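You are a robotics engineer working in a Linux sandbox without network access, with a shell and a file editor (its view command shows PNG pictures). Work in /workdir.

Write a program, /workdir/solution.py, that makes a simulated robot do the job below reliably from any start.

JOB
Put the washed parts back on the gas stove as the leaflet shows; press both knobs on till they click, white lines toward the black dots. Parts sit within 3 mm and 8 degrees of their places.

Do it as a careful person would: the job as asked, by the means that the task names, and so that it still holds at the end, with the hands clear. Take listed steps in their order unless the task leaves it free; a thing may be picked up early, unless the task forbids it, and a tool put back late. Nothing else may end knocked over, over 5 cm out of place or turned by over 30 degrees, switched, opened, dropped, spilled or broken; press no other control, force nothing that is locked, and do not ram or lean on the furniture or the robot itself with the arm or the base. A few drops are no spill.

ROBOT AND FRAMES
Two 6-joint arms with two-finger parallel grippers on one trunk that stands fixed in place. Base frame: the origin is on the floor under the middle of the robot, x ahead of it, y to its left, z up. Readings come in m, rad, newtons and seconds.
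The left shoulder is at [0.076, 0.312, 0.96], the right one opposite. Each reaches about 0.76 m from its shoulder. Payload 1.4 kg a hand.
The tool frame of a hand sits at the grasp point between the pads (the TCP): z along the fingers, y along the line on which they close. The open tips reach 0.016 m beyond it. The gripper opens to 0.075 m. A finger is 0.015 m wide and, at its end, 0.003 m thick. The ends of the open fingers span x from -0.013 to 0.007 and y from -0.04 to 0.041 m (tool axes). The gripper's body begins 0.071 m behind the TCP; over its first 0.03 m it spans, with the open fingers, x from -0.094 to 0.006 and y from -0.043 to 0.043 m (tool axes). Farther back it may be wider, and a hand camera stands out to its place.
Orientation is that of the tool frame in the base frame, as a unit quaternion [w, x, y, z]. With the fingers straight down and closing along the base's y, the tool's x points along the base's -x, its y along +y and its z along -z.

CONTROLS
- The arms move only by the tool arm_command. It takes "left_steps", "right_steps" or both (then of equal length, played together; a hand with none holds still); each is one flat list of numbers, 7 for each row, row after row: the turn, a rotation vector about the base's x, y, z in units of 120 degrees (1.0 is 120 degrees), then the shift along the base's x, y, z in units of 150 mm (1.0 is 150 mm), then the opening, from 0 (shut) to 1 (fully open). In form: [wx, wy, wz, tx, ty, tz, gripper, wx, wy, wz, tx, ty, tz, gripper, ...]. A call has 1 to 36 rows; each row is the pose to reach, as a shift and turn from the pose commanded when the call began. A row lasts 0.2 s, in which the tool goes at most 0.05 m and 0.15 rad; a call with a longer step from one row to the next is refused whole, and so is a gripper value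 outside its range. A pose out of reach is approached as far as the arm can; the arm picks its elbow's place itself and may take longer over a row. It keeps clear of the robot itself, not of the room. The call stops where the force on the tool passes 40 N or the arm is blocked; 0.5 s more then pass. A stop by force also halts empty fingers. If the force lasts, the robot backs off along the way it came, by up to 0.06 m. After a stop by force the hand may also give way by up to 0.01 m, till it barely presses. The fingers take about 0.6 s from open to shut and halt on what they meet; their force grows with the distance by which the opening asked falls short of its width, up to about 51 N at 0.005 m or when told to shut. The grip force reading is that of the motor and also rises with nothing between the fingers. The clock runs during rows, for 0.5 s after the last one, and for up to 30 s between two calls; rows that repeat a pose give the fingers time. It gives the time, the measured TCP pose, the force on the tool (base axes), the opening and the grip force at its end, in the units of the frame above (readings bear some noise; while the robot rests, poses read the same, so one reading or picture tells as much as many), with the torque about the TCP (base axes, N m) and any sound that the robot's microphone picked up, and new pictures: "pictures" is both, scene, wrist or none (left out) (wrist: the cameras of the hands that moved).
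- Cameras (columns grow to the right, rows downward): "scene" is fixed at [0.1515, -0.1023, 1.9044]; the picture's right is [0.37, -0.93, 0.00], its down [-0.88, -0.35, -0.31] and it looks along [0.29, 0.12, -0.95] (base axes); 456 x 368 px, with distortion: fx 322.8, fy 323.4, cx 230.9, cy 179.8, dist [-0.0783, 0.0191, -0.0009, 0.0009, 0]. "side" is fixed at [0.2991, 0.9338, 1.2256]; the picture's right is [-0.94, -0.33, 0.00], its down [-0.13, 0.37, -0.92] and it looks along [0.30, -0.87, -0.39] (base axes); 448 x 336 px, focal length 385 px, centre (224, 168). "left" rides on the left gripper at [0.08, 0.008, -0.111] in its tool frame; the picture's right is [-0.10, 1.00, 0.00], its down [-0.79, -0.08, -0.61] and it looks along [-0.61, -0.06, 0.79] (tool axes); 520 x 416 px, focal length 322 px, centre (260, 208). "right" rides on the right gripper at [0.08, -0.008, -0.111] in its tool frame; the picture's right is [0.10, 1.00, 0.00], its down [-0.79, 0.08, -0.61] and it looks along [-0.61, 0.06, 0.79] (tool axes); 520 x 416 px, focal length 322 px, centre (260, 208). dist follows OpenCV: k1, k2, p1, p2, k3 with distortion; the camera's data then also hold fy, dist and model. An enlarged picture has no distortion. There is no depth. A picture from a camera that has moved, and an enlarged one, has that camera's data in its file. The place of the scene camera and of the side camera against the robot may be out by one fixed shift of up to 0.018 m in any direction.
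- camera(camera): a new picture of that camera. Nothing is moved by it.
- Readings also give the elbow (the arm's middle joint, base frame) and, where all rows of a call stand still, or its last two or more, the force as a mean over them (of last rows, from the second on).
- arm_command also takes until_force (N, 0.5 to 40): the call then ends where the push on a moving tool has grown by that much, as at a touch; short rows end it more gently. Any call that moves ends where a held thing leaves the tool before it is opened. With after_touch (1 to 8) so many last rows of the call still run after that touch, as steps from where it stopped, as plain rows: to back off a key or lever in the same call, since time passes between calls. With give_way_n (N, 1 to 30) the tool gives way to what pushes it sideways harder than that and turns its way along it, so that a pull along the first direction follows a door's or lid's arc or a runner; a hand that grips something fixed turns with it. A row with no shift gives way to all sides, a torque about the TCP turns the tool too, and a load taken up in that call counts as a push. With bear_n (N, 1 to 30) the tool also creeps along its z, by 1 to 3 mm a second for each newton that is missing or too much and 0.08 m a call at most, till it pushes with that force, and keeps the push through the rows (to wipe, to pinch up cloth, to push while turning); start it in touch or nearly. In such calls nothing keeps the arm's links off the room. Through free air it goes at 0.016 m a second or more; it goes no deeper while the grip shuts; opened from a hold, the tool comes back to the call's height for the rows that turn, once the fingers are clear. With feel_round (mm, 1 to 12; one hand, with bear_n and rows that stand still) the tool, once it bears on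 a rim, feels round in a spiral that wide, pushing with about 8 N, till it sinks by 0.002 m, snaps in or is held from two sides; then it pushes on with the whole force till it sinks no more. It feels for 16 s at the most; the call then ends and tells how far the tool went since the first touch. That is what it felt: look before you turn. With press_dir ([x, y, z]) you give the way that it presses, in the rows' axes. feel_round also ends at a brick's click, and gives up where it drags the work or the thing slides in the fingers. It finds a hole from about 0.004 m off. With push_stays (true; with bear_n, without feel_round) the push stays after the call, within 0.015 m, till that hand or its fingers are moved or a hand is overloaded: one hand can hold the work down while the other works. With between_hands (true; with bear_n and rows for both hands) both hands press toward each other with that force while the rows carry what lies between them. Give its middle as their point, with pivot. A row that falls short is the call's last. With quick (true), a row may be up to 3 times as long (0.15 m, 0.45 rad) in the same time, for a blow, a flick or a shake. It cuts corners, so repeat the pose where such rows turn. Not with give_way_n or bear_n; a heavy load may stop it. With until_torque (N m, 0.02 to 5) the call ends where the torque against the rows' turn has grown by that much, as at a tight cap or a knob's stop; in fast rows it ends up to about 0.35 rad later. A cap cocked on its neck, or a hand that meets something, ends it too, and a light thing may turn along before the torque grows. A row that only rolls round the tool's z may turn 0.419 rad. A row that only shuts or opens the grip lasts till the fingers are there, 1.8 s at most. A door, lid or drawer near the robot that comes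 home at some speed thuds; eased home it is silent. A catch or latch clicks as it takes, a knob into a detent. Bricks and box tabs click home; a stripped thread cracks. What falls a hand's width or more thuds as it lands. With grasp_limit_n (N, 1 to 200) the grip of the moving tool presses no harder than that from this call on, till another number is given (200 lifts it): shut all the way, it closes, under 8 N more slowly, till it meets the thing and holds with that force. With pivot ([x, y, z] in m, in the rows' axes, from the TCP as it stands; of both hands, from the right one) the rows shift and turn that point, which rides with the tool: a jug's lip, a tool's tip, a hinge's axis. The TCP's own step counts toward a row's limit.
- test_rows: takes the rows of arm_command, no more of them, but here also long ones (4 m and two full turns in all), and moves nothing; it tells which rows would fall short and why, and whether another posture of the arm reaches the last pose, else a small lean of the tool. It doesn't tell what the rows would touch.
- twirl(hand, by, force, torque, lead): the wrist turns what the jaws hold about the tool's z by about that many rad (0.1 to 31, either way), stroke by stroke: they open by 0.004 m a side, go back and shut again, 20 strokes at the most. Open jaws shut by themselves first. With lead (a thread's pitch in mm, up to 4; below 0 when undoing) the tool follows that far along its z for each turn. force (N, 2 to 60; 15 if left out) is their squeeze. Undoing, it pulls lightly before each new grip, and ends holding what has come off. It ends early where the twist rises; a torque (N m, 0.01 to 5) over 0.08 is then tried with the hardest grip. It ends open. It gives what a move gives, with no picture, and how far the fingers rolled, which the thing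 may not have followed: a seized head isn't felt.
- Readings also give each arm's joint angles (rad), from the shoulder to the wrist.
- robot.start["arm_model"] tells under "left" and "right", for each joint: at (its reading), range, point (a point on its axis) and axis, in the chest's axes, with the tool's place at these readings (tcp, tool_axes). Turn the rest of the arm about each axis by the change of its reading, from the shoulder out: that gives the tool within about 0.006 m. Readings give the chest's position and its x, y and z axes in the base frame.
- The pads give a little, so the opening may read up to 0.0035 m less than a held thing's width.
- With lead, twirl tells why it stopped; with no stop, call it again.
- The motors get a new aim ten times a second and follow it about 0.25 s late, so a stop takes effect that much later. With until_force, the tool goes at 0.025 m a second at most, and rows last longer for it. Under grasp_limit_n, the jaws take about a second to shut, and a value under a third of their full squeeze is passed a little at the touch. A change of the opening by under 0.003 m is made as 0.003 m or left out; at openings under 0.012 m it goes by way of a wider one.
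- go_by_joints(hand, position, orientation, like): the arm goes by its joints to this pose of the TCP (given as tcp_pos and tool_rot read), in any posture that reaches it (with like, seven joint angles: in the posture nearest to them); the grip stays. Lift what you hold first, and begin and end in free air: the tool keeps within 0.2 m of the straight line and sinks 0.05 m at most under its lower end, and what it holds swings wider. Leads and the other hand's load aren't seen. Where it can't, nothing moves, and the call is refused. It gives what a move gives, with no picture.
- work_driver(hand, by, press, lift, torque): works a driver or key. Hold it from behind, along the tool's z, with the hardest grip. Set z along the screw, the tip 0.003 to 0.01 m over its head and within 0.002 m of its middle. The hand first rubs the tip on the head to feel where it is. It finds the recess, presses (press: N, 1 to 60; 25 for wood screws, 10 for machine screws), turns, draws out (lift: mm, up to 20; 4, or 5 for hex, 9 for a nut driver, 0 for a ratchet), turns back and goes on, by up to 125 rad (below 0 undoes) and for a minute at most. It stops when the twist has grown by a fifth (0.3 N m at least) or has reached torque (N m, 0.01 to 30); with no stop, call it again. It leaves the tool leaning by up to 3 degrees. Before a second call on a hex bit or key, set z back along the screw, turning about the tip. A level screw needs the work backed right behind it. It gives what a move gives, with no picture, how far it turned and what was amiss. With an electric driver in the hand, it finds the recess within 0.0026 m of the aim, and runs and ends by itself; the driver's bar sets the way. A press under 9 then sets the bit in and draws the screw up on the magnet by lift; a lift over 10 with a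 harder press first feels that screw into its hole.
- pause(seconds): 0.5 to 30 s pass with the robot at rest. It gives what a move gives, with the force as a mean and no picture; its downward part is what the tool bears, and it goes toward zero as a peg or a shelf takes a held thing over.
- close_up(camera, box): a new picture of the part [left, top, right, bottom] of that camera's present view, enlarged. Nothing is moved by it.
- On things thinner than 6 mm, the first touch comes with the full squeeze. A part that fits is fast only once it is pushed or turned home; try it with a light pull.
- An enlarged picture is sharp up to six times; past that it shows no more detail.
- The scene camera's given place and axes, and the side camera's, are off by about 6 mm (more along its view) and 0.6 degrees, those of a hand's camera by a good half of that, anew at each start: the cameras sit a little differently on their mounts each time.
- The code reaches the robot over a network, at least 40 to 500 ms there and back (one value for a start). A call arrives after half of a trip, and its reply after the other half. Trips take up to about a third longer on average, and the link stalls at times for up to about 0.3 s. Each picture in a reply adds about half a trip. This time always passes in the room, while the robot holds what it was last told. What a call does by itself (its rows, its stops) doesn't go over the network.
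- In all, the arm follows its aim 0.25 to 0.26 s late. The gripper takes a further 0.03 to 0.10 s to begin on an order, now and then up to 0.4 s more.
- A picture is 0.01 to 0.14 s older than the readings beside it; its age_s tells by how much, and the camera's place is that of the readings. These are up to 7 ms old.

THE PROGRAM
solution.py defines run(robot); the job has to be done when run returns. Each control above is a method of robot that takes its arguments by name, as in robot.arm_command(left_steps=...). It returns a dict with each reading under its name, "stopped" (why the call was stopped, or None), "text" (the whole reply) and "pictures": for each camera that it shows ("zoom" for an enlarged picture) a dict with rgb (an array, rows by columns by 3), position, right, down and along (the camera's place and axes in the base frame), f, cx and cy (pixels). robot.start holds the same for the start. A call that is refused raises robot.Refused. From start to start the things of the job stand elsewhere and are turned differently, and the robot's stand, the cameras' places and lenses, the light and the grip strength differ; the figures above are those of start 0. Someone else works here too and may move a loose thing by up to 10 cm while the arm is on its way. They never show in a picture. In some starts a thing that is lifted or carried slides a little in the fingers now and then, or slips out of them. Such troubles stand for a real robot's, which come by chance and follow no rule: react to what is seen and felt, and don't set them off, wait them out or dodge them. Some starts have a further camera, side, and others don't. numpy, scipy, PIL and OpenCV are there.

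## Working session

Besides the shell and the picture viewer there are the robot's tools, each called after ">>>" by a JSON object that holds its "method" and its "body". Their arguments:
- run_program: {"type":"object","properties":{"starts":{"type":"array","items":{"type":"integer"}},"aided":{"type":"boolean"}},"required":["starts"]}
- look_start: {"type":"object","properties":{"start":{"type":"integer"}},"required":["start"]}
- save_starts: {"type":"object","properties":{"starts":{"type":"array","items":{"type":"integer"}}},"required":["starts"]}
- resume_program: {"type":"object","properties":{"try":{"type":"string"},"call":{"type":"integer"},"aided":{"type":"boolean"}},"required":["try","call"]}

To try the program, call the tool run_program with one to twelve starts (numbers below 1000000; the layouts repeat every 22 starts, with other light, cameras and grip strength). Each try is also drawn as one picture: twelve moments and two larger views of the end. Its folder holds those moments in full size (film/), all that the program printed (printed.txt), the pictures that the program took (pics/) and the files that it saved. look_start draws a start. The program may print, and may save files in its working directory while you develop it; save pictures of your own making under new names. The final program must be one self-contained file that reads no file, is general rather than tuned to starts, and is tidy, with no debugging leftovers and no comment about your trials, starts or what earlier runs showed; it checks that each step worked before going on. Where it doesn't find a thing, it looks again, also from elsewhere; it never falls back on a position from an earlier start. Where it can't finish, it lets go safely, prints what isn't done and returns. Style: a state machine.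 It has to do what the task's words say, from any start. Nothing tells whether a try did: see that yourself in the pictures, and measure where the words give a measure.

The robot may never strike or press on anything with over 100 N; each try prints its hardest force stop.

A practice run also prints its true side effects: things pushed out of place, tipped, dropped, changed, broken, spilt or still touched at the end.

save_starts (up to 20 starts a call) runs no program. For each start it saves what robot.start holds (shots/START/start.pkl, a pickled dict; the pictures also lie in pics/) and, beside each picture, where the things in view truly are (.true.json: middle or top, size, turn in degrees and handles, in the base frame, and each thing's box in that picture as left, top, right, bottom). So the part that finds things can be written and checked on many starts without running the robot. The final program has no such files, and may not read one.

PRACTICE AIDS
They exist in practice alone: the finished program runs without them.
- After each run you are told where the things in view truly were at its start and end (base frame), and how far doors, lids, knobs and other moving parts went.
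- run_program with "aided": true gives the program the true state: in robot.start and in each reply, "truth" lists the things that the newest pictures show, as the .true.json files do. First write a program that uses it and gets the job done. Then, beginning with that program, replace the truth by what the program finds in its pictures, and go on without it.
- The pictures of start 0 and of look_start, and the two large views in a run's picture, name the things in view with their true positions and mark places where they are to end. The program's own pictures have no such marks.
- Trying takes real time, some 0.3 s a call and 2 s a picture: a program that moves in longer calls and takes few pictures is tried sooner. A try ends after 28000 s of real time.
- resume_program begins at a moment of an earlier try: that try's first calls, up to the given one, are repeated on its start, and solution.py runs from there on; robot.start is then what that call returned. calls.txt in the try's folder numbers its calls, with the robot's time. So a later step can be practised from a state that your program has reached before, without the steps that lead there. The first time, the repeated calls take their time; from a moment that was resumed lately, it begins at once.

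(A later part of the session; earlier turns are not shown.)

```bash
cd /workdir; diff -r /tmp/src_v8c src -x __pycache__; cat /tmp/s32.py; cat /tmp/s28.py; cat dev/drop.py
```

```text
diff -r -x __pycache__ /tmp/src_v8c/c_models.py src/c_models.py
228c228
< PINCH = Grip((0, 0, 0), 0, 75)      # the jaws round a part's middle, whichever way it lies
---
> PINCH = Grip((0, 0, 0), 0, 75)      # a makeshift hold, good only for getting a part to where a proper grip fits
diff -r -x __pycache__ /tmp/src_v8c/h_plan.py src/h_plan.py
150c150
<             found += find_supports(view, sides, 0.2) + find_supports(view, [self.stove[:3, 3]] if self.first_seen else [], 0.22)
---
>             found += find_supports(view, sides, 0.24) + find_supports(view, [self.stove[:3, 3]] if self.first_seen else [], 0.22)
171a172,175
> ROUND_BARS = np.array([     # the tips above and below a bar of a pan support's frame: a hand on its side reaches farthest
>     pose(rotation=about_z(heading * DEG)) @ pose(np.array([-FOOT, along, 18]) * MM, wrist_rotation(0, lean * DEG, 0, roll * DEG))
>     @ pose(rotation=turn([0, skew * DEG, 0])) @ pose((3 * MM, 0, -8 * MM))
>     for heading, along, lean, roll, skew in itertools.product(range(0, 360, 90), (-34, 34), range(50, 71, 5), (-90, 90), range(-30, 31, 10))])
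275c279
<         """A way to get hold of a part that is hemmed in so that no grip fits; None if there is none."""
---
>         """A way to get hold of a part that is hemmed in or too far off for its grips; None if there is none."""
277,282c281,290
<         points = apply(part.pose, part.kind.shape.sparse_cloud) - part.middle
<         opening = min(75, 2 * np.linalg.norm(points, axis=1).max() / MM + 8)
<         tools = backed(pose(part.middle, about_z(arm.bearing(part.middle))) @ WRIST_TURNS, 0.01)
<         jaws = tools[:, :3, 1]
<         costs = self.costs_at("origin", arm, tools, opening) + (jaws[:, 2] / 0.15) ** 2 + tools[:, 2, 2]
<         costs[abs(jaws @ points.T).max(1) > (opening / 2 - 3) * MM] = np.inf
---
>         if part.kind is SUPPORT:
>             tools, costs, opening = part.pose @ ROUND_BARS, 0, 20
>         else:
>             points = apply(part.pose, part.kind.shape.sparse_cloud) - part.middle
>             opening = min(75, 2 * np.linalg.norm(points, axis=1).max() / MM + 8)
>             tools = backed(pose(part.middle, about_z(arm.bearing(part.middle))) @ WRIST_TURNS, 0.01)
>             jaws = tools[:, :3, 1]
>             costs = (jaws[:, 2] / 0.15) ** 2 + tools[:, 2, 2]
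>             costs[abs(jaws @ points.T).max(1) > (opening / 2 - 3) * MM] = np.inf
>         costs = costs + self.costs_at("origin", arm, tools, opening)
284a293,297
> 
>     def way_nearer(self, arm, points):
>         """A short shift toward the arm that leaves the points room."""
>         shifts = np.array([about_z(arm.bearing(self.origin) + swing * DEG) @ (-0.06, 0, 0.008) for swing in (0, 15, -15, 30, -30)])
>         return shifts[np.argmax(np.minimum(self.around.clearance(points + shifts[:, None]), 5 * MM))]
diff -r -x __pycache__ /tmp/src_v8c/i_task.py src/i_task.py
19c19
<     A part that does not go in leads to retry, a stopped move to recover, a hemmed-in part to lay_aside.
---
>     A stopped move leads to recover, a part that does not go in to retry, one that no grip fits to lay_aside.
122a123,125
>     def hand_and_load(self):
>         return apply(self.arm.tool, np.vstack([hand_cloud(round(self.arm.width)), self.load()]))
> 
337c340,344
<         """Take a part that could only be pinched to the rest, where there is room for a proper grip."""
---
>         """Get a part that could only be pinched to where a proper grip fits: a pan support nearer, any other to the rest."""
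>         arm = self.arm
>         if self.part.kind is SUPPORT:
>             arm.move(shifted(arm.tool, self.route.way_nearer(arm, self.hand_and_load())), pace=0.008)
>             return self.let_go
340c347
<             self.arm.travel(self.goal(0.02), self.terrain(), self.load())
---
>             arm.travel(self.goal(0.02), self.terrain(), self.load())
468,469c475
<             points = apply(arm.tool, np.vstack([self.load(), hand_cloud(round(arm.width))]))
<             lowered = shifted(arm.tool, -max(self.terrain().clearance_below(points) - 2 * MM, 0) * UP)
---
>             lowered = shifted(arm.tool, -max(self.terrain().clearance_below(self.hand_and_load()) - 2 * MM, 0) * UP)
exec(open('/tmp/s28.py').read())
for y in (-0.45,-0.38):
  for yaw in (0,22,45,67):
    lo,hi=0.74,0.9; best=None
    for _ in range(5):
        x=(lo+hi)/2; tb,arms,p=setup(at=(x,y),yaw=yaw,k=7); r=Route(tb,arms[1:],p); g=r.pinch(arms[1])
        if g: best=(p.pose@g.tool,g.cost,r)
        lo,hi=(x,hi) if g else (lo,x)
    if best: W=best[0]; P=Posture(arms[1].base,W); print(y,yaw,'r %.3f'%np.hypot(lo-0.06,y+0.3),'cost %.1f'%best[1],'z',W[:3,2].round(2),'y',W[:3,1].round(2),'roll',round(P.roll/DEG),'side',round(P.side/DEG),'room',(best[2].around.clearance(apply(W,hand_cloud(20)))/MM).round(1),flush=True)
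    else: print(y,yaw,None)
exec(open('/workdir/tools/dev.py').read())
def setup(kind=KNOB,at=(0.769,-0.322),yaw=24,k=9):
    arms=[]
    for name,sign in (('left',1),('right',-1)):
        a=Arm.__new__(Arm); a.name=name; a.sign=sign; a.base=np.array([0.06,0.3*sign,0.96]); a.calibration=Calibration(a.base); a.lens=View.__new__(View); a.lens.camera=pose((0.08,0.008*sign,-0.111)); arms.append(a)
    tb=Table(pose((0.621,-0.1,0.8095)),[pose((0.57,0.231,0.752),about_z(3*DEG)),pose((0.568,-0.439,0.752),about_z(-5*DEG))])
    for p in tb.parts[:k]: p.pose=tb.seat(p); p.seated=True
    p=tb.parts[k]; g=tb.ground().under(np.array([*at,0.75])); p.pose=pose(g-UP*p.kind.shape.cloud[:,2].min(),about_z(yaw*DEG))
    return tb,arms,p

_Base=Dev
_play=Arm.play
def _dropping_play(self,commands,opening=None,**options):
    share=getattr(self,'drop_at',None)
    if share is None: return _play(self,commands,opening,**options)
    self.drop_at=None; k=int(np.clip(share*len(commands),1,min(len(commands)-1,30))); cmds=commands[:k+2]; rows=[]
    if any(length(difference(c,self.command)[3:])>2 for c in cmds): return _play(self,commands,opening,**options)
    for j,c in enumerate(cmds):
        step=difference(c,self.command); rows.append([*step[3:]/(120*DEG),*step[:3]/0.15,0 if j<k else min((self.width+12)/75,1)])
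    self.swaying=True; self.take(self.robot.arm_command(**{f'{self.name}_steps':np.ravel(rows).tolist()})); self.command=self.reading
    print(f'DROP at row {k} of {len(commands)}',self.reading[:3,3].round(3))
    if self.width>30 or True: self.opening=self.width; self.play([self.command]*2)
    self.opening=0; self.width=0.0
    raise Mishap(self,'practice drop')
Arm.play=_dropping_play
class Dev(_Base):
    """practice only: lets go of some parts in mid-carry, to exercise the recovery"""
    MOST_MISHAPS=30
    dropped=None
    def carry(s):
        if s.dropped is None: s.dropped=[]; s.rng=np.random.default_rng(int(abs(s.robot.start['left_tcp_pos'][0])*1e5))
        k=s.table.parts.index(s.part)
        if k not in s.dropped:
            s.dropped.append(k)
            if s.rng.random()<0.55: s.arm.drop_at=s.rng.uniform(0.1,0.95)
        return _Base.carry(s)
    def choose(s):
        for p in s.table.parts:
            if not p.seated and p.tries>=s.MOST_TRIES-2: print('GAVE UP',p.name); builtins.print('GAVE UP',p.name); return s.finish
        return _Base.choose(s)
```

```bash
cd /workdir; wc -l src/*.py; cat src/h_plan.py
```

```text
   102 src/a_head.py
   134 src/b_shape.py
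   231 src/c_models.py
   213 src/d_vision.py
    65 src/e_terrain.py
   335 src/f_arm.py
   293 src/g_find.py
   323 src/h_plan.py
   509 src/i_task.py
  2205 total
# ---------------------------------------------------------------- what is where

@dataclass(eq=False)
class Part:
    kind: Kind
    burner: int                 # 1 for the left one, -1 for the right one
    pose: np.ndarray = None     # None while it is in the hand or not found
    seated: bool = False
    clicked: bool = False
    tries: int = 0
    lost_at: list = field(default_factory=list)         # where it may have landed when it left the hand
    not_found_at: list = field(default_factory=list)    # where a hand went for it in vain
    failed: list = field(default_factory=list)          # the grips and twists that have not served

    @property
    def name(self):
        return f"{self.kind.name} of the {'left' if self.burner > 0 else 'right'} burner"

    @property
    def middle(self):
        return apply(self.pose, self.kind.middle)


class Table:
    """The stove, the boards and the parts, as far as they have been seen."""

    def __init__(self, stove, boards):
        self.stove, self.boards = stove, boards
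        self.level = stove[2, 3] - STOVE_HEIGHT
        self.parts = [Part(kind, burner) for step in LEAFLET for kind, burner in zip(step, (1, -1))]
        self.first_view, self.first_seen = None, []

    def move_stove(self, stove):
        for part in self.parts:
            if part.seated:
                part.pose = stove @ inverse(self.stove) @ part.pose
        self.stove = stove

    def seat(self, part):
        return self.stove @ pose(np.add(part.kind.seat, (0, part.burner * BURNER_Y * MM, 0)))

    @property
    def rest_spot(self):
        """Free space on the stove's top, where a part can change hands or grips."""
        return apply(self.stove, (-0.115, 0, 0))

    def rest(self, part):
        return pose(self.rest_spot - UP * part.kind.shape.cloud[:, 2].min(), self.stove[:3, :3])

    def spots_round(self, point):
        """The ground under a point and on a ring round it."""
        ground = self.ground()
        return [ground.under(point + offset) for offset in (0, *(about_z(k * 60 * DEG) @ (0.05, 0, 0) for k in range(6)))]

    def in_place(self, part):
        miss = difference(part.pose, self.seat(part))
        askew = abs(wrap(yaw_of(part.pose) - yaw_of(self.stove), part.kind.period)) if part.kind.period else 0
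        if part.kind is KNOB:
            return part.clicked and length(miss[:3]) < 8 * MM
        level = tilt_of(part.pose) < (1.8 if part.kind is SUPPORT else 4) * DEG
        return level and length(miss[:2]) < 7.5 * MM and miss[2] < 1.8 * MM and askew < 7 * DEG

    def beneath(self, part):
        """The parts that this one is stacked on."""
        stacked = part.kind in CROWNS + CAPS
        return [other for other in self.parts if stacked and other.seated and other.burner == part.burner]

    def ground(self):
        """The wide level faces on which a part may lie."""
        terrain = Terrain(self.level)
        terrain.add_slab(apply(self.stove, np.array(PLATE) * MM))
        for board in self.boards:
            terrain.add_slab(apply(board, np.array(BOARD) * MM))
        return terrain

    def terrain(self, *without):
        terrain = self.ground()
        terrain.add_cloud(apply(self.stove, STOVE.cloud))
        for board in self.boards:
            terrain.add_slab(apply(board, np.array(SOCKET) * MM))
        for part in self.parts:
            if part.pose is not None and part not in without:
                terrain.add_cloud(apply(part.pose, part.kind.shape.cloud))
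        return terrain

    def on_stove(self, point):
        x, y, _ = apply(inverse(self.stove), point) / MM
        return PLATE[0][0] < x < PLATE[2][0] and abs(y) < PLATE[2][1]

    def vain_visits(self, kind, T):
        """How often a hand has gone for such a part at this pose and not got it."""
        return sum(flat_distance(apply(T, kind.middle), spot) < 0.025 for part in self.parts if part.kind is kind for spot in part.not_found_at)

    def toll(self, kind, T, change):
        """What speaks against a part at this pose: vain visits, a picture that has not changed there, its having been lost far off."""
        toll = 0.6 * self.vain_visits(kind, T)
        if self.first_seen and not any(kind is other and claim_one_thing(kind, T, other, its) for other, its in self.first_seen):
            falls = [flat_distance(T[:3, 3], spot) for part in self.parts if part.kind is kind for spot in part.lost_at]
            if min(falls, default=1) > 0.02 and not change.at(apply(T, kind.shape.sparse_cloud)):
                in_vain = sum(len(part.not_found_at) for part in self.parts if part.kind is kind)
                toll += 0.5 ** max(in_vain - 1, 0)      # the longer the search, the likelier that it was overlooked at first
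            toll += np.interp(min(falls, default=0), (0.05, 0.2), (0, 1))
        return toll * kind.least_merit

    def spots_to_search(self, view, change):
        """Spots on the ground: hints at a part that has moved, and others at which something round lies."""
        ground = self.ground()
        loose = [part for part in self.parts if not part.seated]

        def on_ground(pixel):
            floor = ground.under(view.on_level(pixel, self.level + 0.03))[2]
            return view.on_level(pixel, floor + 0.018) - 0.018 * UP

        def beside_stove(spot):
            x, y, _ = apply(inverse(self.stove), spot)
            return -0.27 < x < 0.24 and abs(y) < 0.57 and (abs(y) > 0.2 or x < -0.15)

        placed = self.first_seen + [(part.kind, part.pose) for part in self.parts if part.seated]
        explained = np.vstack([np.zeros((0, 3))] + [apply(T, kind.shape.sparse_cloud) for kind, T in placed])
        hints = [on_ground(pixel) for pixel in change.spots(explained)[:4]] + [spot for part in loose for spot in part.lost_at]
        former = [ground.under(part.middle) for part in loose if part.pose is not None]
        rounds = [on_ground(pixel) for pixel in round_spots(view, self.level + 0.026)]
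        rounds = [spot for spot in rounds if beside_stove(spot) or any(flat_distance(spot, lead) < 0.05 for lead in hints + former)]
        return hints, rounds[:30] + former

    def share_out(self, found, change):
        """The best of the (kind, fit) pairs that claim no thing twice, one at most for each part that is not seated."""
        chosen, wanted = [], [part.kind for part in self.parts if not part.seated]
        for kind, fit in found:
            fit.toll = self.toll(kind, fit.pose, change)
        for kind, fit in sorted(found, key=lambda pair: -pair[1].credit):
            rivals = [(other, its.pose) for other, its in chosen]
            rivals += [(part.kind, part.pose) for part in self.parts if part.seated and not goes_on(kind, part.kind)]
            if kind in wanted and not any(claim_one_thing(kind, fit.pose, *rival) for rival in rivals):
                wanted.remove(kind)
                chosen.append((kind, fit))
        return chosen

    def locate(self, view):
        """Give each part that is not seated its likeliest pose, from a picture from above."""
        self.first_view = self.first_view or view
        view.screens = [(STOVE_SCREEN, self.stove, 2 * MM)]
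        change = Change(view, self.first_view)
        loose = [part for part in self.parts if not part.seated]
        kinds = list(dict.fromkeys(part.kind for part in loose))
        hints, spots = self.spots_to_search(view, change)
        found = find_small_parts(view, [kind for kind in kinds if kind is not SUPPORT], spots + hints)
        if SUPPORT in kinds:
            sides = [apply(self.stove, (0, 0.4 * side, BOARD_HEIGHT / 2 - STOVE_HEIGHT)) for side in (1, -1)]
            found += find_supports(view, sides, 0.24) + find_supports(view, [self.stove[:3, 3]] if self.first_seen else [], 0.22)
        seen = [kind for kind, fit in self.share_out(found, change) if kind.shown_by(fit) and fit.credit > 1.3 * kind.least_merit]
        for kind in kinds:
            if seen.count(kind) < sum(part.kind is kind for part in loose):
                print("  searching harder for", kind.name)  #D
                found += search_harder(view, kind, hints, spots)
        chosen = self.share_out(found, change)
        for part in loose:
            part.pose = None
        for kind, fit in sorted(chosen, key=lambda pair: (not self.on_stove(pair[1].pose[:3, 3]), -pair[1].pose[1, 3])):
            part = next(part for part in loose if part.kind is kind and part.pose is None)
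            part.pose = grounded(kind, fit.pose, view, self.ground())
            print(f"  found {part.name} s{fit.score:.2f} m{fit.merit:.0f} c{fit.credit:.0f} t{tilt_of(fit.pose)/DEG:.0f}", (difference(part.pose, self.stove)[:3] / MM).round())  #D
        self.first_seen = self.first_seen or [(part.kind, part.pose) for part in loose if part.pose is not None]


# ---------------------------------------------------------------- how to move a part

LEANS, HEADINGS = np.arange(-90, 91, 5), np.arange(0, 360, 10)
YAWS = np.array([pose(rotation=about_z(heading * DEG)) for heading in HEADINGS])
WRIST_TURNS = np.array([pose(rotation=wrist_rotation(0, *np.array(angles) * DEG))
                        for angles in itertools.product(range(-60, 81, 10), range(-60, 61, 15), range(-105, 106, 15))])
ROUND_BARS = np.array([     # the tips above and below a bar of a pan support's frame: a hand on its side reaches farthest
    pose(rotation=about_z(heading * DEG)) @ pose(np.array([-FOOT, along, 18]) * MM, wrist_rotation(0, lean * DEG, 0, roll * DEG))
    @ pose(rotation=turn([0, skew * DEG, 0])) @ pose((3 * MM, 0, -8 * MM))
    for heading, along, lean, roll, skew in itertools.product(range(0, 360, 90), (-34, 34), range(50, 71, 5), (-90, 90), range(-30, 31, 10))])
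CHANGE_OF_HAND, CHANGE_OF_GRIP, TIPPING = 1.0, 2.5, 9.0     # costs of detours, in the units of an arm's strain


def backed(tools, distance):
    return tools @ pose((0, 0, -distance))


def tool_costs(arm, tools, opening, terrain, rise):
    """How awkward it is to open or shut the hand at each pose, with the way there and away."""
    costs = arm.strain(tools) + 0.3 * (arm.strain(shifted(tools, rise * UP)) + arm.strain(backed(tools, 0.04)))
    fine = np.isfinite(costs)
    if fine.any():
        room = np.min([terrain.clearance(apply(backed(tools[fine], back), hand_cloud(round(opening))))
                       for back in (0, 0.012, 0.03)], 0)
        costs[fine] += np.where(room < -1.5 * MM, np.inf, 2 * np.maximum(1 - room / (6 * MM), 0) ** 2)
    return costs


@lru_cache(None)
def holds(grip, twist=(0, 0)):
    """Tool poses in a part's frame by lean and heading, and what each costs in itself."""
    tools = np.array([YAWS @ grip.tool(0, lean, twist) for lean in LEANS])
    leaning = (LEANS / 70) ** 2 if grip.from_below else ((LEANS - 15) / 40) ** 2
    allowed = np.outer(np.clip(LEANS, *grip.leans) == LEANS, np.isin(HEADINGS, grip.headings))
    costs = np.where(allowed, grip.cost + leaning[:, None], np.inf)
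    return tools, costs + (twist != (0, 0)) * (0.7 + (length(twist) / 15) ** 2 / 2)


@dataclass
class Grasp:
    arm: Arm
    grip: Grip
    twist: tuple
    opening: float
    tool: np.ndarray            # where the open hand goes, in the part's frame
    shut: np.ndarray            # where it is in that frame once the part has followed the jaws
    cost: float


class Route:
    """Plans how a part gets to its seat: straight there, or by way of the rest on the stove's top."""

    def __init__(self, table, arms, part):
        self.table, self.arms, self.part, kind = table, arms, part, part.kind
        self.ground = table.ground()
        self.origin = self.ground.under(part.middle)
        self.rise = kind.entry + 0.012
        self.places = {"seat": table.seat(part), "rest": table.rest(part)}
        self.around, self.around_seat = table.terrain(part), table.terrain(part, *table.beneath(part))
        self.costs = {(name, arm, grip): self.hold_costs(name, place, arm, grip, (0, 0))
                      for name, place in self.places.items() for arm in arms for grip in kind.grips}
        alike = HEADINGS % round(kind.period / DEG) == 0 if kind.period else HEADINGS >= 0
        self.remaining = {"seat": np.where(alike, 0, np.inf), "rest": np.full(len(HEADINGS), np.inf)}
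        for _ in range(0 if kind is SUPPORT else 2):
            ways = [(self.costs["rest", arm, grip], self.onward(arm, grip) + holds(grip)[1]) for arm in arms for grip in kind.grips]
            self.remaining["rest"] = CHANGE_OF_GRIP + np.min([[(np.roll(there, -k, -1) + on).min() for k in range(len(HEADINGS))]
                                                              for there, on in ways], 0)

    def hidden(self, arm, tools):
        """How much of the part the ground hides from the hand's camera at each pose."""
        return self.ground.hidden(ball(self.part.middle, 0.012), apply(tools, arm.lens.eye[None]))

    def costs_at(self, name, arm, tools, opening):
        if name == "origin":
            return np.where(self.hidden(arm, backed(tools, 0.033)) < 0.6, tool_costs(arm, tools, opening, self.around, self.rise), np.inf)
        if name == "rest":
            return tool_costs(arm, tools, opening, self.around, self.rise)
        too_flat = np.maximum(np.arccos(np.clip(-tools[:, 2, 2], -1, 1)) / DEG - self.part.kind.lean, 0)
        return tool_costs(arm, tools, opening, self.around_seat, self.rise) + (too_flat / 5) ** 2

    def hold_costs(self, name, place, arm, grip, twist):
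        tools, own = holds(grip, twist)
        costs, allowed = own.copy(), np.isfinite(own)
        costs[allowed] = self.costs_at(name, arm, place @ tools[allowed], self.opening(grip, twist))
        return costs

    def opening(self, grip, twist):
        return min(75, grip.opening + 0.5 * length(twist))

    def onward(self, arm, grip):
        """For each hold, the cost of the best way on from there. The last resort is to let the part tip upright."""
        tools = holds(grip)[0]
        upright_at = np.arctan2(-tools[..., 2, 0], -tools[..., 2, 2])
        tipping = TIPPING + np.maximum(abs(wrap(upright_at - 15 * DEG)) - 55 * DEG, 0) / (6 * DEG)
        return np.min([tipping] + [np.roll(self.costs[name, arm, grip], -k, -1) + cost for name, costs in self.remaining.items()
                                   for k, cost in enumerate(costs)], 0)

    def best_grasp(self, present):
        """The best way to take the part where it lies now; None if it is out of reach."""
        best = None
        for arm, grip in itertools.product(self.arms, self.part.kind.grips):
            onward = self.onward(arm, grip) + CHANGE_OF_HAND * (present not in (arm, None))
            for twist in ((0, 0), *grip.twists):
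                tools, own = holds(grip, twist)
                own = own + self.part.failed.count((grip, twist))
                if best is None or (own + onward).min() < best.cost:
                    total = self.hold_costs("origin", self.part.pose, arm, grip, twist) + own + onward
                    at = np.unravel_index(np.argmin(total), total.shape)
                    if total[at] < (best.cost if best else np.inf):
                        best = Grasp(arm, grip, twist, self.opening(grip, twist), tools[at], holds(grip)[0][at], total[at])
        return best

    def pinch(self, arm):
        """A way to get hold of a part that is hemmed in or too far off for its grips; None if there is none."""
        part = self.part
        if part.kind is SUPPORT:
            tools, costs, opening = part.pose @ ROUND_BARS, 0, 20
        else:
            points = apply(part.pose, part.kind.shape.sparse_cloud) - part.middle
            opening = min(75, 2 * np.linalg.norm(points, axis=1).max() / MM + 8)
            tools = backed(pose(part.middle, about_z(arm.bearing(part.middle))) @ WRIST_TURNS, 0.01)
            jaws = tools[:, :3, 1]
            costs = (jaws[:, 2] / 0.15) ** 2 + tools[:, 2, 2]
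            costs[abs(jaws @ points.T).max(1) > (opening / 2 - 3) * MM] = np.inf
        costs = costs + self.costs_at("origin", arm, tools, opening)
        tool = inverse(part.pose) @ tools[np.argmin(costs)]
        return Grasp(arm, PINCH, (0, 0), opening, tool, tool, costs.min()) if np.isfinite(costs.min()) else None

    def way_nearer(self, arm, points):
        """A short shift toward the arm that leaves the points room."""
        shifts = np.array([about_z(arm.bearing(self.origin) + swing * DEG) @ (-0.06, 0, 0.008) for swing in (0, 15, -15, 30, -30)])
        return shifts[np.argmax(np.minimum(self.around.clearance(points + shifts[:, None]), 5 * MM))]

    def release_costs(self, name, grasp, tools):
        return self.costs_at(name, grasp.arm, tools, min(grasp.opening, grasp.grip.opening))

    def best_place(self, grasp, hold, names):
        """Where to put the part, now that it is held so: the place's name and the part's pose there."""
        options = []
        for name in names:
            costs = self.remaining[name] + self.release_costs(name, grasp, self.places[name] @ YAWS @ hold)
            options.append((costs.min(), name, self.places[name] @ YAWS[np.argmin(costs)]))
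        cost, name, place = min(options, key=lambda option: option[0])
        spots = [self.origin] + [self.table.rest_spot] * (self.part.kind is not SUPPORT)
        return (name, place) if np.isfinite(cost) else ("rest", self.most_upright(grasp, hold, spots))

    def most_upright(self, grasp, hold, spots):
        """A pose at one of the spots in which the part can be let go so that it tips as upright as this hold allows."""
        kind, options = self.part.kind, []
        for spot in spots:
            places = pose(rotation=about_z(grasp.arm.bearing(spot))) @ WRIST_TURNS @ inverse(hold)
            lowest = apply(places, kind.shape.sparse_cloud)[..., 2].min(1)
            places = shifted(places, spot - np.c_[apply(places, kind.middle[None])[:, 0, :2], lowest])
            costs = self.release_costs("rest", grasp, places @ hold) + (np.arccos(np.clip(places[:, 2, 2], -1, 1)) / (15 * DEG)) ** 2
            options.append((costs.min(), places[np.argmin(costs)]))
        cost, place = min(options, key=lambda option: option[0])
        return place if np.isfinite(cost) else None
```

```bash
cd /workdir; cat src/i_task.py
```

```text
# ---------------------------------------------------------------- the job

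def likeliest_hole(stuck_at):
    """The offset at which a hidden hole most likely lies, given those at which a part did not go in."""
    spots = lattice((-4, 4), (-4, 4), (0,), 0.25) * MM

    def bell(centre, width):
        return np.exp(-0.5 * np.sum((spots - centre)[:, :2] ** 2, 1) / width ** 2)

    return spots[np.argmax(bell(0, 1.0 * MM) * np.prod([1 - 0.3 * bell(spot, 0.7 * MM) for spot in stuck_at], 0))]


class Job:
    """A state machine: each state is a method that does one step, checks it and returns the next state.

    wake -> survey -> calibrate -> choose -> look -> plan -> approach -> take -> carry -> align -> insert
    -> confirm (-> press) -> release -> check -> choose ... -> inspect -> finish -> report.
    A stopped move leads to recover, a part that does not go in to retry, one that no grip fits to lay_aside.
    """
    MOST_TRIES, MOST_MISSES, MOST_MISHAPS = 12, 7, 20
    STOVE_VIEWS = ((-0.12, 0.12, 0.11, -25, 18), (-0.12, 0.02, 0.08, -60, 22), (-0.09, 0.07, 0.09, 0, 32),
                   (-0.14, 0.06, 0.15, -20, 15), (-0.1, 0.1, 0.13, -40, 28))     # over the stove: x, y, z, heading, lean

    def __init__(self, robot):
        self.robot = robot
        self.arms = [Arm(robot, name) for name in ("left", "right")]
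        self.boxes = survey_boxes(robot.start["pictures"]["scene"])
        self.parked, self.calibrated = set(), set()
        self.table = self.part = self.route = self.grasp = None
        self.hold = self.place = self.place_name = None
        self.clearest = 0.0     # the best score with which the part at hand has been seen from close by
        self.stuck_at = []      # where, beside its place, it has failed to go in
        self.mishaps = self.fresh_starts = self.inspections = self.misses = self.glances = 0

    def run(self):
        state = self.wake
        while state:
            state = self.step(state)

    def step(self, state):
        try:
            return state()
        except (Mishap, self.robot.Refused, ValueError, cv2.error) as trouble:
            self.arm = getattr(trouble, "arm", self.arm)
            print(f"Trouble with the {self.arm.name} arm: {trouble}")
            print(__import__("traceback").format_exc() * (not isinstance(trouble, Mishap)))  #D
            self.mishaps += 1
            return self.recover if self.mishaps < self.MOST_MISHAPS + 4 else self.report

    # -- helpers

    def terrain(self):
        return self.table.terrain() if self.table else Terrain(TABLE_HEIGHT + 0.1)

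    def park(self, *arms):
        for arm in arms:
            if arm not in self.parked:
                arm.travel(facing((0.1, 0.52 * arm.sign, 1.0), 70 * DEG * arm.sign, 0), self.terrain(), opening=75)
                self.parked.add(arm)

    def use(self, arm):
        self.park(*(other for other in self.arms if other is not arm))
        self.parked.discard(arm)
        self.arm = arm

    def overview(self):
        """A picture of the whole table from above. If the stove has moved, what is known moves with it."""
        self.park(*self.arms)
        view = mosaic([self.robot.close_up(camera="scene", box=box)["pictures"]["zoom"] for box in self.boxes])
        if self.table:
            fit = follow_stove(self.table.stove, view)
            self.note("stove followed", fit, self.table.stove)  #D
            if fit.score > 0.3 and length(difference(fit.pose, self.table.stove) / spread(1.5, 1, 1, 0.4)) > 1:
                self.table.move_stove(fit.pose)
                self.calibrated.clear()
                for arm in self.arms:
                    arm.calibration.distrust()
        return view

    def screens(self, *without):
        """The parts whose places are known, as things that hide what lies behind them."""
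        return [(part.kind.shape, part.pose, 1.5 * MM) for part in self.table.parts
                if part.pose is not None and part not in without]

    def close_up(self, T, margin):
        """An enlarged view of the part at hand, expected at this pose."""
        kind = self.part.kind
        view = View(self.arm.close_up(ball(apply(T, kind.middle), kind.radius + margin)))
        return self.arm.aim([view], self.screens(self.part))[0]

    def sight_stove(self, close_ups=(), screens=()):
        """Correct the arm's idea of its pose by the stove in its pictures; true if it was seen about where expected."""
        arm, stove = self.arm, self.table.stove
        views = arm.aim([View(arm.picture()), *close_ups], [*self.screens(), *screens])
        from_above = views[0].eye[2] - stove[2, 3] > 0.035
        doubt = arm.doubt_at(stove[:3, 3])
        fit = refind_stove(stove, views, doubt)
        if fit.score < 0.45 and from_above:
            fit = refind_stove(stove, views, doubt + np.diag(spread(12, 12, 2.5, 1.5) ** 2))
        noise = fit.covariance + np.diag(spread(0.2, 0.2, 0.05, 0.05) ** 2)
        step = difference(fit.pose, stove)
        surprise = step @ np.linalg.solve(doubt + noise, step)
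        believed = fit.score > 0.45 and (surprise < 40 or from_above and fit.merit > (90 if surprise < 150 else 180))
        if believed:
            if surprise > 150:
                arm.calibration.distrust()
            arm.learn(stove, fit.pose, noise)
        arm.aim(views, self.screens(self.part))
        self.note("stove" + " IGNORED" * (not believed) + " z%.0f" % surprise, fit, stove, views[0])  #D
        return believed and surprise < 150

    def holding(self):
        return self.arm.loaded and (self.grasp.grip is PINCH or abs(self.arm.width + 1 - self.grasp.grip.width) < 3.5)

    def held_pose(self):
        return self.arm.tool @ inverse(self.hold)

    def load(self):
        return apply(inverse(self.hold), self.part.kind.shape.sparse_cloud)

    def hand_and_load(self):
        return apply(self.arm.tool, np.vstack([hand_cloud(round(self.arm.width)), self.load()]))

    def see_in_hand(self, *other_holds):
        """Measure how the part sits in the fingers, where it may have slid or swung."""
        arm, kind = self.arm, self.part.kind
        view = self.close_up(self.held_pose(), 0.014)
        if not self.holding():
            raise Mishap(arm, f"the {self.part.name} is not gripped as it was")
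        fit = max((track(kind, view, arm.tool @ inverse(hold), spread(2, 2, 4, 4)) for hold in (self.hold, *other_holds)),
                  key=lambda fit: fit.merit)
        if fit.score < max(0.5, 0.85 * self.clearest):
            slid = [arm.tool @ pose((x, 0, z), turn([0, swing * DEG, 0])) @ inverse(self.hold) for swing in range(-48, 49, 8)
                    for x, z in itertools.product((-0.008, 0, 0.008), repeat=2)]
            others = [track(kind, view, T, spread(2, 2, 4, 4)) for _, T in matches(kind.shape, slid, view, 6 * MM, MM)[:3]]
            fit = max([fit] + [other for other in others if other.merit > 1.1 * fit.merit], key=lambda fit: fit.merit)
        self.note("in hand", fit, self.held_pose(), view, kind)  #D
        if fit.score < 0.38:
            raise Mishap(arm, f"the {self.part.name} is not to be seen in the hand")
        self.hold, self.clearest = inverse(fit.pose) @ arm.tool, fit.score
        return view

    def entry(self):
        return self.part.kind.entry if self.place_name == "seat" else 0

    def sweep(self):
        return self.part.kind.sweep * (1 + self.misses % 2 / 2) if self.place_name == "seat" else 0

    def forward(self):
        return Posture(self.arm.base, self.goal()).out

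    def goal(self, height=0.0):
        """The tool's pose with the part at this height over its place."""
        return shifted(self.place @ self.hold, height * UP)

    def aim(self, height=0.0):
        """The goal, moved to where the part is best set down to find its way in."""
        return shifted(self.goal(height), likeliest_hole(self.stuck_at) - self.sweep() * self.forward())

    def viewpoint(self):
        """A pose from which the hand's camera sees the part, from another side at each try."""
        arm, part = self.arm, self.part
        azimuth = arm.bearing(part.middle)
        nearest = 0.13 if part.kind is SUPPORT else 0.08
        options = np.array(list(itertools.product(range(-45, 46, 15), range(0, 56, 5), (0, 0.04, 0.1, 0.17))))
        tools = np.array([backed(facing(part.middle, azimuth + swing * DEG, lean * DEG), nearest + farther) for swing, lean, farther in options])
        unwanted = np.sum(((options - ((-30, 0, 30)[part.tries % 3], 0, 0)) / (35, 30, 0.03)) ** 2, 1)
        return tools[np.argmin(tool_costs(arm, tools, 75, self.terrain(), 0) + unwanted + 10 * self.route.hidden(arm, tools))]

    def identify(self, view):
        """Fit the part near where it is thought to be, however it lies."""
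        part, kind, sigma = self.part, self.part.kind, spread(8, 8, 6, 10)
        if kind is SUPPORT:
            turned = [part.pose @ pose(rotation=about_z(yaw * DEG)) for yaw in range(-45, 45, 5)]
            guesses = [part.pose] + [T for _, T in matches(kind.shape, turned, view, 25 * MM, 3 * MM)[:1]]
            return max((fit_support(T, [view], 15 * MM) for T in guesses), key=lambda fit: fit.merit)
        spot = np.r_[part.middle[:2], apply(part.pose, kind.shape.sparse_cloud)[:, 2].min()]
        spots = [spot] + [spot + height * UP for height in (0.012, 0.024) if spot[2] > self.table.stove[2, 3] - 0.01]
        fit = max((recognise(kind, view, guesses, 25 * MM, sigma) for guesses in
                   ([part.pose], [T for at in spots for T in stances(kind, at, range(0, 61, 15))])), key=lambda fit: fit.credit)
        if fit.score < 0.6 or part.lost_at:
            fallen = recognise(kind, view, stances(kind, spot, range(75, 181, 15)), 25 * MM, sigma)
            fit = fallen if fallen.credit > 1.1 * fit.credit + 3 else fit
        return right_way_up(kind, fit, view, sigma) if kind in CROWNS + CAPS and kind.shown_by(fit) else fit

    def not_there(self):
        """Look from above again; if the hand has been here in vain before, its aim may be at fault."""
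        if self.table.vain_visits(self.part.kind, self.part.pose):
            self.calibrated.discard(self.arm)
            self.arm.calibration.distrust()
        self.part.not_found_at.append(self.part.middle)
        return self.survey

    def note(self, *what):  #D
        pass  #D
  #D
    # -- states: getting to know the table

    def wake(self):
        for arm in self.arms:
            if not arm.find_mount():
                self.park(arm)
                arm.find_mount()
        return self.survey

    def survey(self):
        view = self.overview()
        if self.table is None:
            stove = find_stove(view)
            self.note("stove in scene", stove)  #D
            if stove.score < 0.3:
                return self.start_afresh
            self.table = Table(stove.pose, [fit.pose for fit in find_boards(view, stove.pose) if fit.score > 0.3])
        self.table.locate(view)
        return self.calibrate

    def calibrate(self):
        for arm in self.arms[::-1]:
            if arm in self.calibrated:
                continue
            self.use(arm)
            sightings = 0
            for x, y, z, heading, lean in self.STOVE_VIEWS:
                if sightings < 3:
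                    tool = facing(apply(self.table.stove, (x, y * arm.sign, z)), heading * DEG * arm.sign, lean * DEG)
                    arm.travel(tool, self.terrain())
                    sightings += self.sight_stove()
            if sightings < 2:
                return self.start_afresh
            self.calibrated.add(arm)
        return self.choose

    def start_afresh(self):
        self.park(*self.arms)
        self.table, self.calibrated = None, set()
        for arm in self.arms:
            arm.calibration = Calibration(arm.base)
        self.fresh_starts += 1
        return self.survey if self.fresh_starts < 3 else self.finish

    # -- states: taking a part

    def choose(self):
        self.part = part = next((part for part in self.table.parts if not part.seated), None)
        if part is None:
            return self.inspect
        part.tries += 1
        if part.tries > self.MOST_TRIES or self.mishaps >= self.MOST_MISHAPS:
            return self.finish
        if part.pose is None:
            return self.survey
        self.route = Route(self.table, self.arms, part)
        grasp = self.route.best_grasp(None if self.arm in self.parked else self.arm)
        self.use(grasp.arm if grasp else min(self.arms, key=lambda arm: flat_distance(arm.base, part.middle)))
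        return self.look

    def look(self):
        arm, part, kind = self.arm, self.part, self.part.kind
        on_stove = self.table.on_stove(part.middle)
        arm.travel(self.viewpoint(), self.terrain(), opening=75)
        view = self.close_up(part.pose, 0.03)
        if on_stove:
            self.sight_stove()
            arm.aim([view], self.screens(part))
        fit = self.identify(view)
        self.note("look", fit, part.pose, view, kind)  #D
        if not kind.shown_by(fit):
            return self.not_there()
        part.pose = fit.pose
        part.seated = self.table.in_place(part)
        if part.seated:
            return self.choose
        drop = self.table.ground().drop(apply(part.pose, kind.shape.cloud))
        self.note("drop %.1f" % (drop / MM))  #D
        if abs(drop) < 0.012 and not on_stove:
            before = arm.tool
            arm.learn(shifted(part.pose, -drop * UP), part.pose, np.diag(spread(100, 1.5, 30, 30) ** 2))
            part.pose = arm.tool @ inverse(before) @ part.pose
        self.clearest = fit.score
        return self.plan

    def plan(self):
        self.grasp = self.route.best_grasp(self.arm) or self.route.pinch(self.arm)
        if self.grasp is None:
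            return self.not_there()
        return self.approach if self.grasp.arm is self.arm else self.choose

    def approach(self):
        arm, part = self.arm, self.part
        arm.travel(backed(part.pose @ self.grasp.tool, 0.033), self.terrain(), opening=self.grasp.opening)
        view = self.close_up(part.pose, 0.015)
        fit = track(part.kind, view, part.pose, spread(3, 3, 1.5, 2))
        self.note("approach", fit, part.pose, view, part.kind)  #D
        if fit.score > max(0.38, 0.55 * self.clearest):
            part.pose, self.clearest = fit.pose, fit.score
            return self.take
        fit = self.identify(view)
        self.note("second look", fit, part.pose, view, part.kind)  #D
        arm.move(backed(arm.tool, 0.04))
        if not part.kind.shown_by(fit) or part.tries >= self.MOST_TRIES:
            return self.choose
        part.pose, part.tries = fit.pose, part.tries + 1
        return self.plan

    def take(self):
        arm, part, grasp = self.arm, self.part, self.grasp
        tool = part.pose @ grasp.tool
        arm.move(backed(tool, 0.01), pace=0.015)
        arm.settle(backed(tool, 0.004), 2 * MM, 1)
        arm.settle(tool, 1.2 * MM, 3)
        arm.trace("take", tool)  #D
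        self.hold = inverse(part.pose) @ arm.tool
        arm.grip(0)
        if not self.holding():
            if not arm.loaded:
                part.not_found_at.append(part.middle)
            part.failed.append((grasp.grip, grasp.twist))
            arm.grip(grasp.opening)
            arm.move(backed(tool, 0.05))
            return self.choose
        self.hold[:3, 3] -= self.hold[:3, 1] * (self.hold[:3, 1] @ (self.hold[:3, 3] - grasp.tool[:3, 3]))
        lifted = shifted(arm.tool, self.route.rise * UP)
        aside = self.route.around.way_out(apply(lifted @ inverse(self.hold), part.kind.shape.sparse_cloud))
        self.note("aside %s" % (aside / MM)) if aside.any() else None  #D
        part.pose, part.clicked, part.lost_at, part.not_found_at = None, False, [], []
        arm.clicked = False
        arm.move(lifted, pace=0.01)
        arm.settle(shifted(lifted, aside), 4 * MM, 2)
        arm.clicked = False
        arm.allow_for_sag()
        if grasp.grip is PINCH:
            return self.lay_aside
        self.see_in_hand(*[grasp.shut] * (not np.allclose(grasp.shut, grasp.tool)))
        self.misses, self.stuck_at = 0, []
        return self.carry

    def lay_aside(self):
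        """Get a part that could only be pinched to where a proper grip fits: a pan support nearer, any other to the rest."""
        arm = self.arm
        if self.part.kind is SUPPORT:
            arm.move(shifted(arm.tool, self.route.way_nearer(arm, self.hand_and_load())), pace=0.008)
            return self.let_go
        self.place = self.route.most_upright(self.grasp, self.hold, [self.table.rest_spot])
        if self.place is not None:
            arm.travel(self.goal(0.02), self.terrain(), self.load())
        return self.let_go

    # -- states: putting it in its place

    def carry(self):
        names = ("seat", "rest") if self.misses < self.MOST_MISSES else ("rest",)
        self.place_name, self.place = self.route.best_place(self.grasp, self.hold, names)
        if self.place is None:
            return self.let_go
        self.glances = 0
        self.arm.travel(self.aim(self.entry() + 0.014), self.terrain(), self.load())
        return self.align

    def align(self):
        arm, kind = self.arm, self.part.kind
        self.sight_stove([self.see_in_hand()], [(kind.shape, self.held_pose(), 1.5 * MM)])
        if not kind.period:
            self.place = self.place @ pose(rotation=about_z(yaw_of(inverse(self.place) @ self.held_pose())))
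        self.glances += 1
        if self.glances == 1 and not np.isfinite(self.route.release_costs(self.place_name, self.grasp, self.goal()[None])[0]):
            name, place = self.route.best_place(self.grasp, self.hold, ("seat", "rest"))
            if place is None or name != self.place_name or length(difference(place, self.place)[3:]) > 15 * DEG:
                return self.carry
        hover = self.aim(self.entry() + 3.5 * MM)
        miss = arm.miss(hover)
        arm.trace("seen", self.goal())  #D
        if self.glances > 1 and (length(miss[:2]) < 1.1 * MM and length(miss[3:]) < 1.3 * DEG or self.glances > 3):
            return self.insert
        arm.sink(hover, 7)
        return self.align if self.place_name == "seat" else self.insert

    def insert(self):
        """Lower the part until it is in or bears on something; one with a sweep is slid on until it drops in."""
        arm, goal, forward = self.arm, self.goal(), self.forward()
        arm.clicked = False
        free_lag, free_force = arm.lag, arm.force[2]
        step = arm.miss(self.aim())
        offset, touched = -arm.miss(goal)[:3], []
        step[2] = -min(offset[2] + 1.5 * MM, 5.5 * MM)
        for _ in range(16):
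            arm.nudge(step, 3 * MM)
            arm.trace("down" if step[2] else "slide", goal)  #D
            offset = -arm.miss(goal)[:3]
            touched += [offset] if offset[2] < self.entry() + MM else []
            skidding = touched and flat_distance(offset, touched[0]) > 3 * MM + 2 * self.sweep()
            bearing = arm.lag - free_lag > (4.5 if self.sweep() else 5.5) * MM or arm.force[2] - free_force > 11
            sliding = self.sweep() and offset[2] > self.entry() - 2.5 * MM and offset @ forward < self.sweep()
            if offset[2] < 0.8 * MM or skidding or bearing and not sliding:
                break
            step = np.r_[1.5 * MM * forward if bearing else -min(offset[2] + 1.5 * MM, 5.5 * MM) * UP, 0, 0, 0]
        self.stuck_at += touched[::max(1, len(touched) // 2)] or [offset]
        return self.confirm if self.place_name == "seat" else self.release

    def confirm(self):
        kind = self.part.kind
        self.see_in_hand()
        miss = difference(self.held_pose(), self.place)
        gap = (apply(self.held_pose(), kind.shape.sparse_cloud) - apply(self.place, kind.shape.sparse_cloud))[:, 2].max()
        self.note("gap %.1f" % (gap / MM), Fit(self.held_pose()), self.place)  #D
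        if gap > min(kind.entry - 2 * MM, 7.5 * MM) or kind is KNOB and abs(miss[5]) > 6 * DEG and not self.arm.clicked:
            return self.retry
        return self.press if kind is KNOB else self.release

    def press(self):
        arm = self.arm
        for _ in range(12):
            if arm.clicked or length(arm.force) > 31:
                break
            arm.nudge(np.r_[-3 * MM * UP, 0, 0, 0], 3 * MM)
            arm.trace("press", self.goal())  #D
        return self.release if arm.clicked else self.retry

    def retry(self):
        arm = self.arm
        arm.move(shifted(arm.tool, max(self.goal(self.entry() + 0.011)[2, 3] - arm.tool[2, 3], 0.004) * UP), pace=0.01)
        self.misses += 1
        self.glances = 0
        if self.misses < self.MOST_MISSES:
            return self.align
        self.part.failed.append((self.grasp.grip, self.grasp.twist))
        return self.carry

    def release(self):
        arm, part = self.arm, self.part
        part.pose, part.clicked = self.held_pose(), arm.clicked
        arm.nudge(0.7 * difference(arm.reading, arm.command))
        arm.grip(self.grasp.grip.opening)
        arm.move(backed(arm.tool, 0.045))
        arm.allow_for_sag()
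        if tilt_of(self.place) > 10 * DEG:
            part.lost_at = self.table.spots_round(part.middle)
        return self.check if self.place_name == "seat" else self.choose

    def check(self):
        part, kind = self.part, self.part.kind
        view = self.close_up(part.pose, 0.015)
        self.sight_stove([view])
        fit = max((track(kind, view, guess, spread(2, 3, 3, 3)) for guess in (part.pose, self.place)), key=lambda fit: fit.merit)
        self.note("placed", fit, self.place, view, kind)  #D
        if fit.score > 0.4:
            part.pose = fit.pose
            part.seated = self.table.in_place(part)
        return self.choose

    # -- states: trouble, and the end

    def recover(self):
        """After a stopped move: get clear, then go on with the part in the hand or look for it."""
        arm, part = self.arm, self.part
        self.parked.discard(arm)
        if arm.opening > 0:
            arm.move(shifted(backed(arm.tool, 0.03), 0.01 * UP))
            return self.survey
        if arm.clicked and part.kind is KNOB:
            return self.release
        if not self.holding() or self.grasp.grip is PINCH or self.misses >= self.MOST_MISSES or self.mishaps >= self.MOST_MISHAPS:
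            return self.let_go
        self.misses += 3
        arm.move(shifted(arm.tool, 0.02 * UP))
        self.see_in_hand()
        return self.carry

    def let_go(self):
        """Lower what the hand may still hold onto whatever lies under it, and open."""
        arm, part = self.arm, self.part
        part.pose, part.lost_at = None, self.table.spots_round(apply(self.held_pose(), part.kind.middle))
        if arm.loaded:
            lowered = shifted(arm.tool, -max(self.terrain().clearance_below(self.hand_and_load()) - 2 * MM, 0) * UP)
            try:
                arm.move(lowered, pace=0.005, until_force=20)
            except Mishap:
                pass
            arm.grip(self.grasp.opening)
        arm.move(shifted(backed(arm.tool, 0.03), 0.015 * UP))
        return self.survey

    def inspect(self):
        """Look the finished stove over from above; what is in doubt is looked at from close by."""
        self.inspections += 1
        view = self.overview()
        for part in self.table.parts:
            if part.kind not in BODIES + CROWNS:
                view.screens = self.screens(part)
                fit = track(part.kind, view, self.table.seat(part), spread(1.5, 0.5, 1, 3))
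                self.note("inspect " + part.name, fit, self.table.seat(part))  #D
                part.seated = self.inspections > 1 or fit.score > 0.35 and flat_distance(fit.pose[:3, 3], self.table.seat(part)[:3, 3]) < 4.5 * MM
        return self.finish if all(part.seated for part in self.table.parts) else self.choose

    def finish(self):
        self.park(*self.arms)
        return self.report

    def report(self):
        if self.table is None:
            print("Not done: the stove was not found.")
        for part in self.table.parts if self.table else ():
            if not part.seated:
                print(f"Not done: the {part.name} is not in its place.")


def run(robot):
    Job(robot).run()
```

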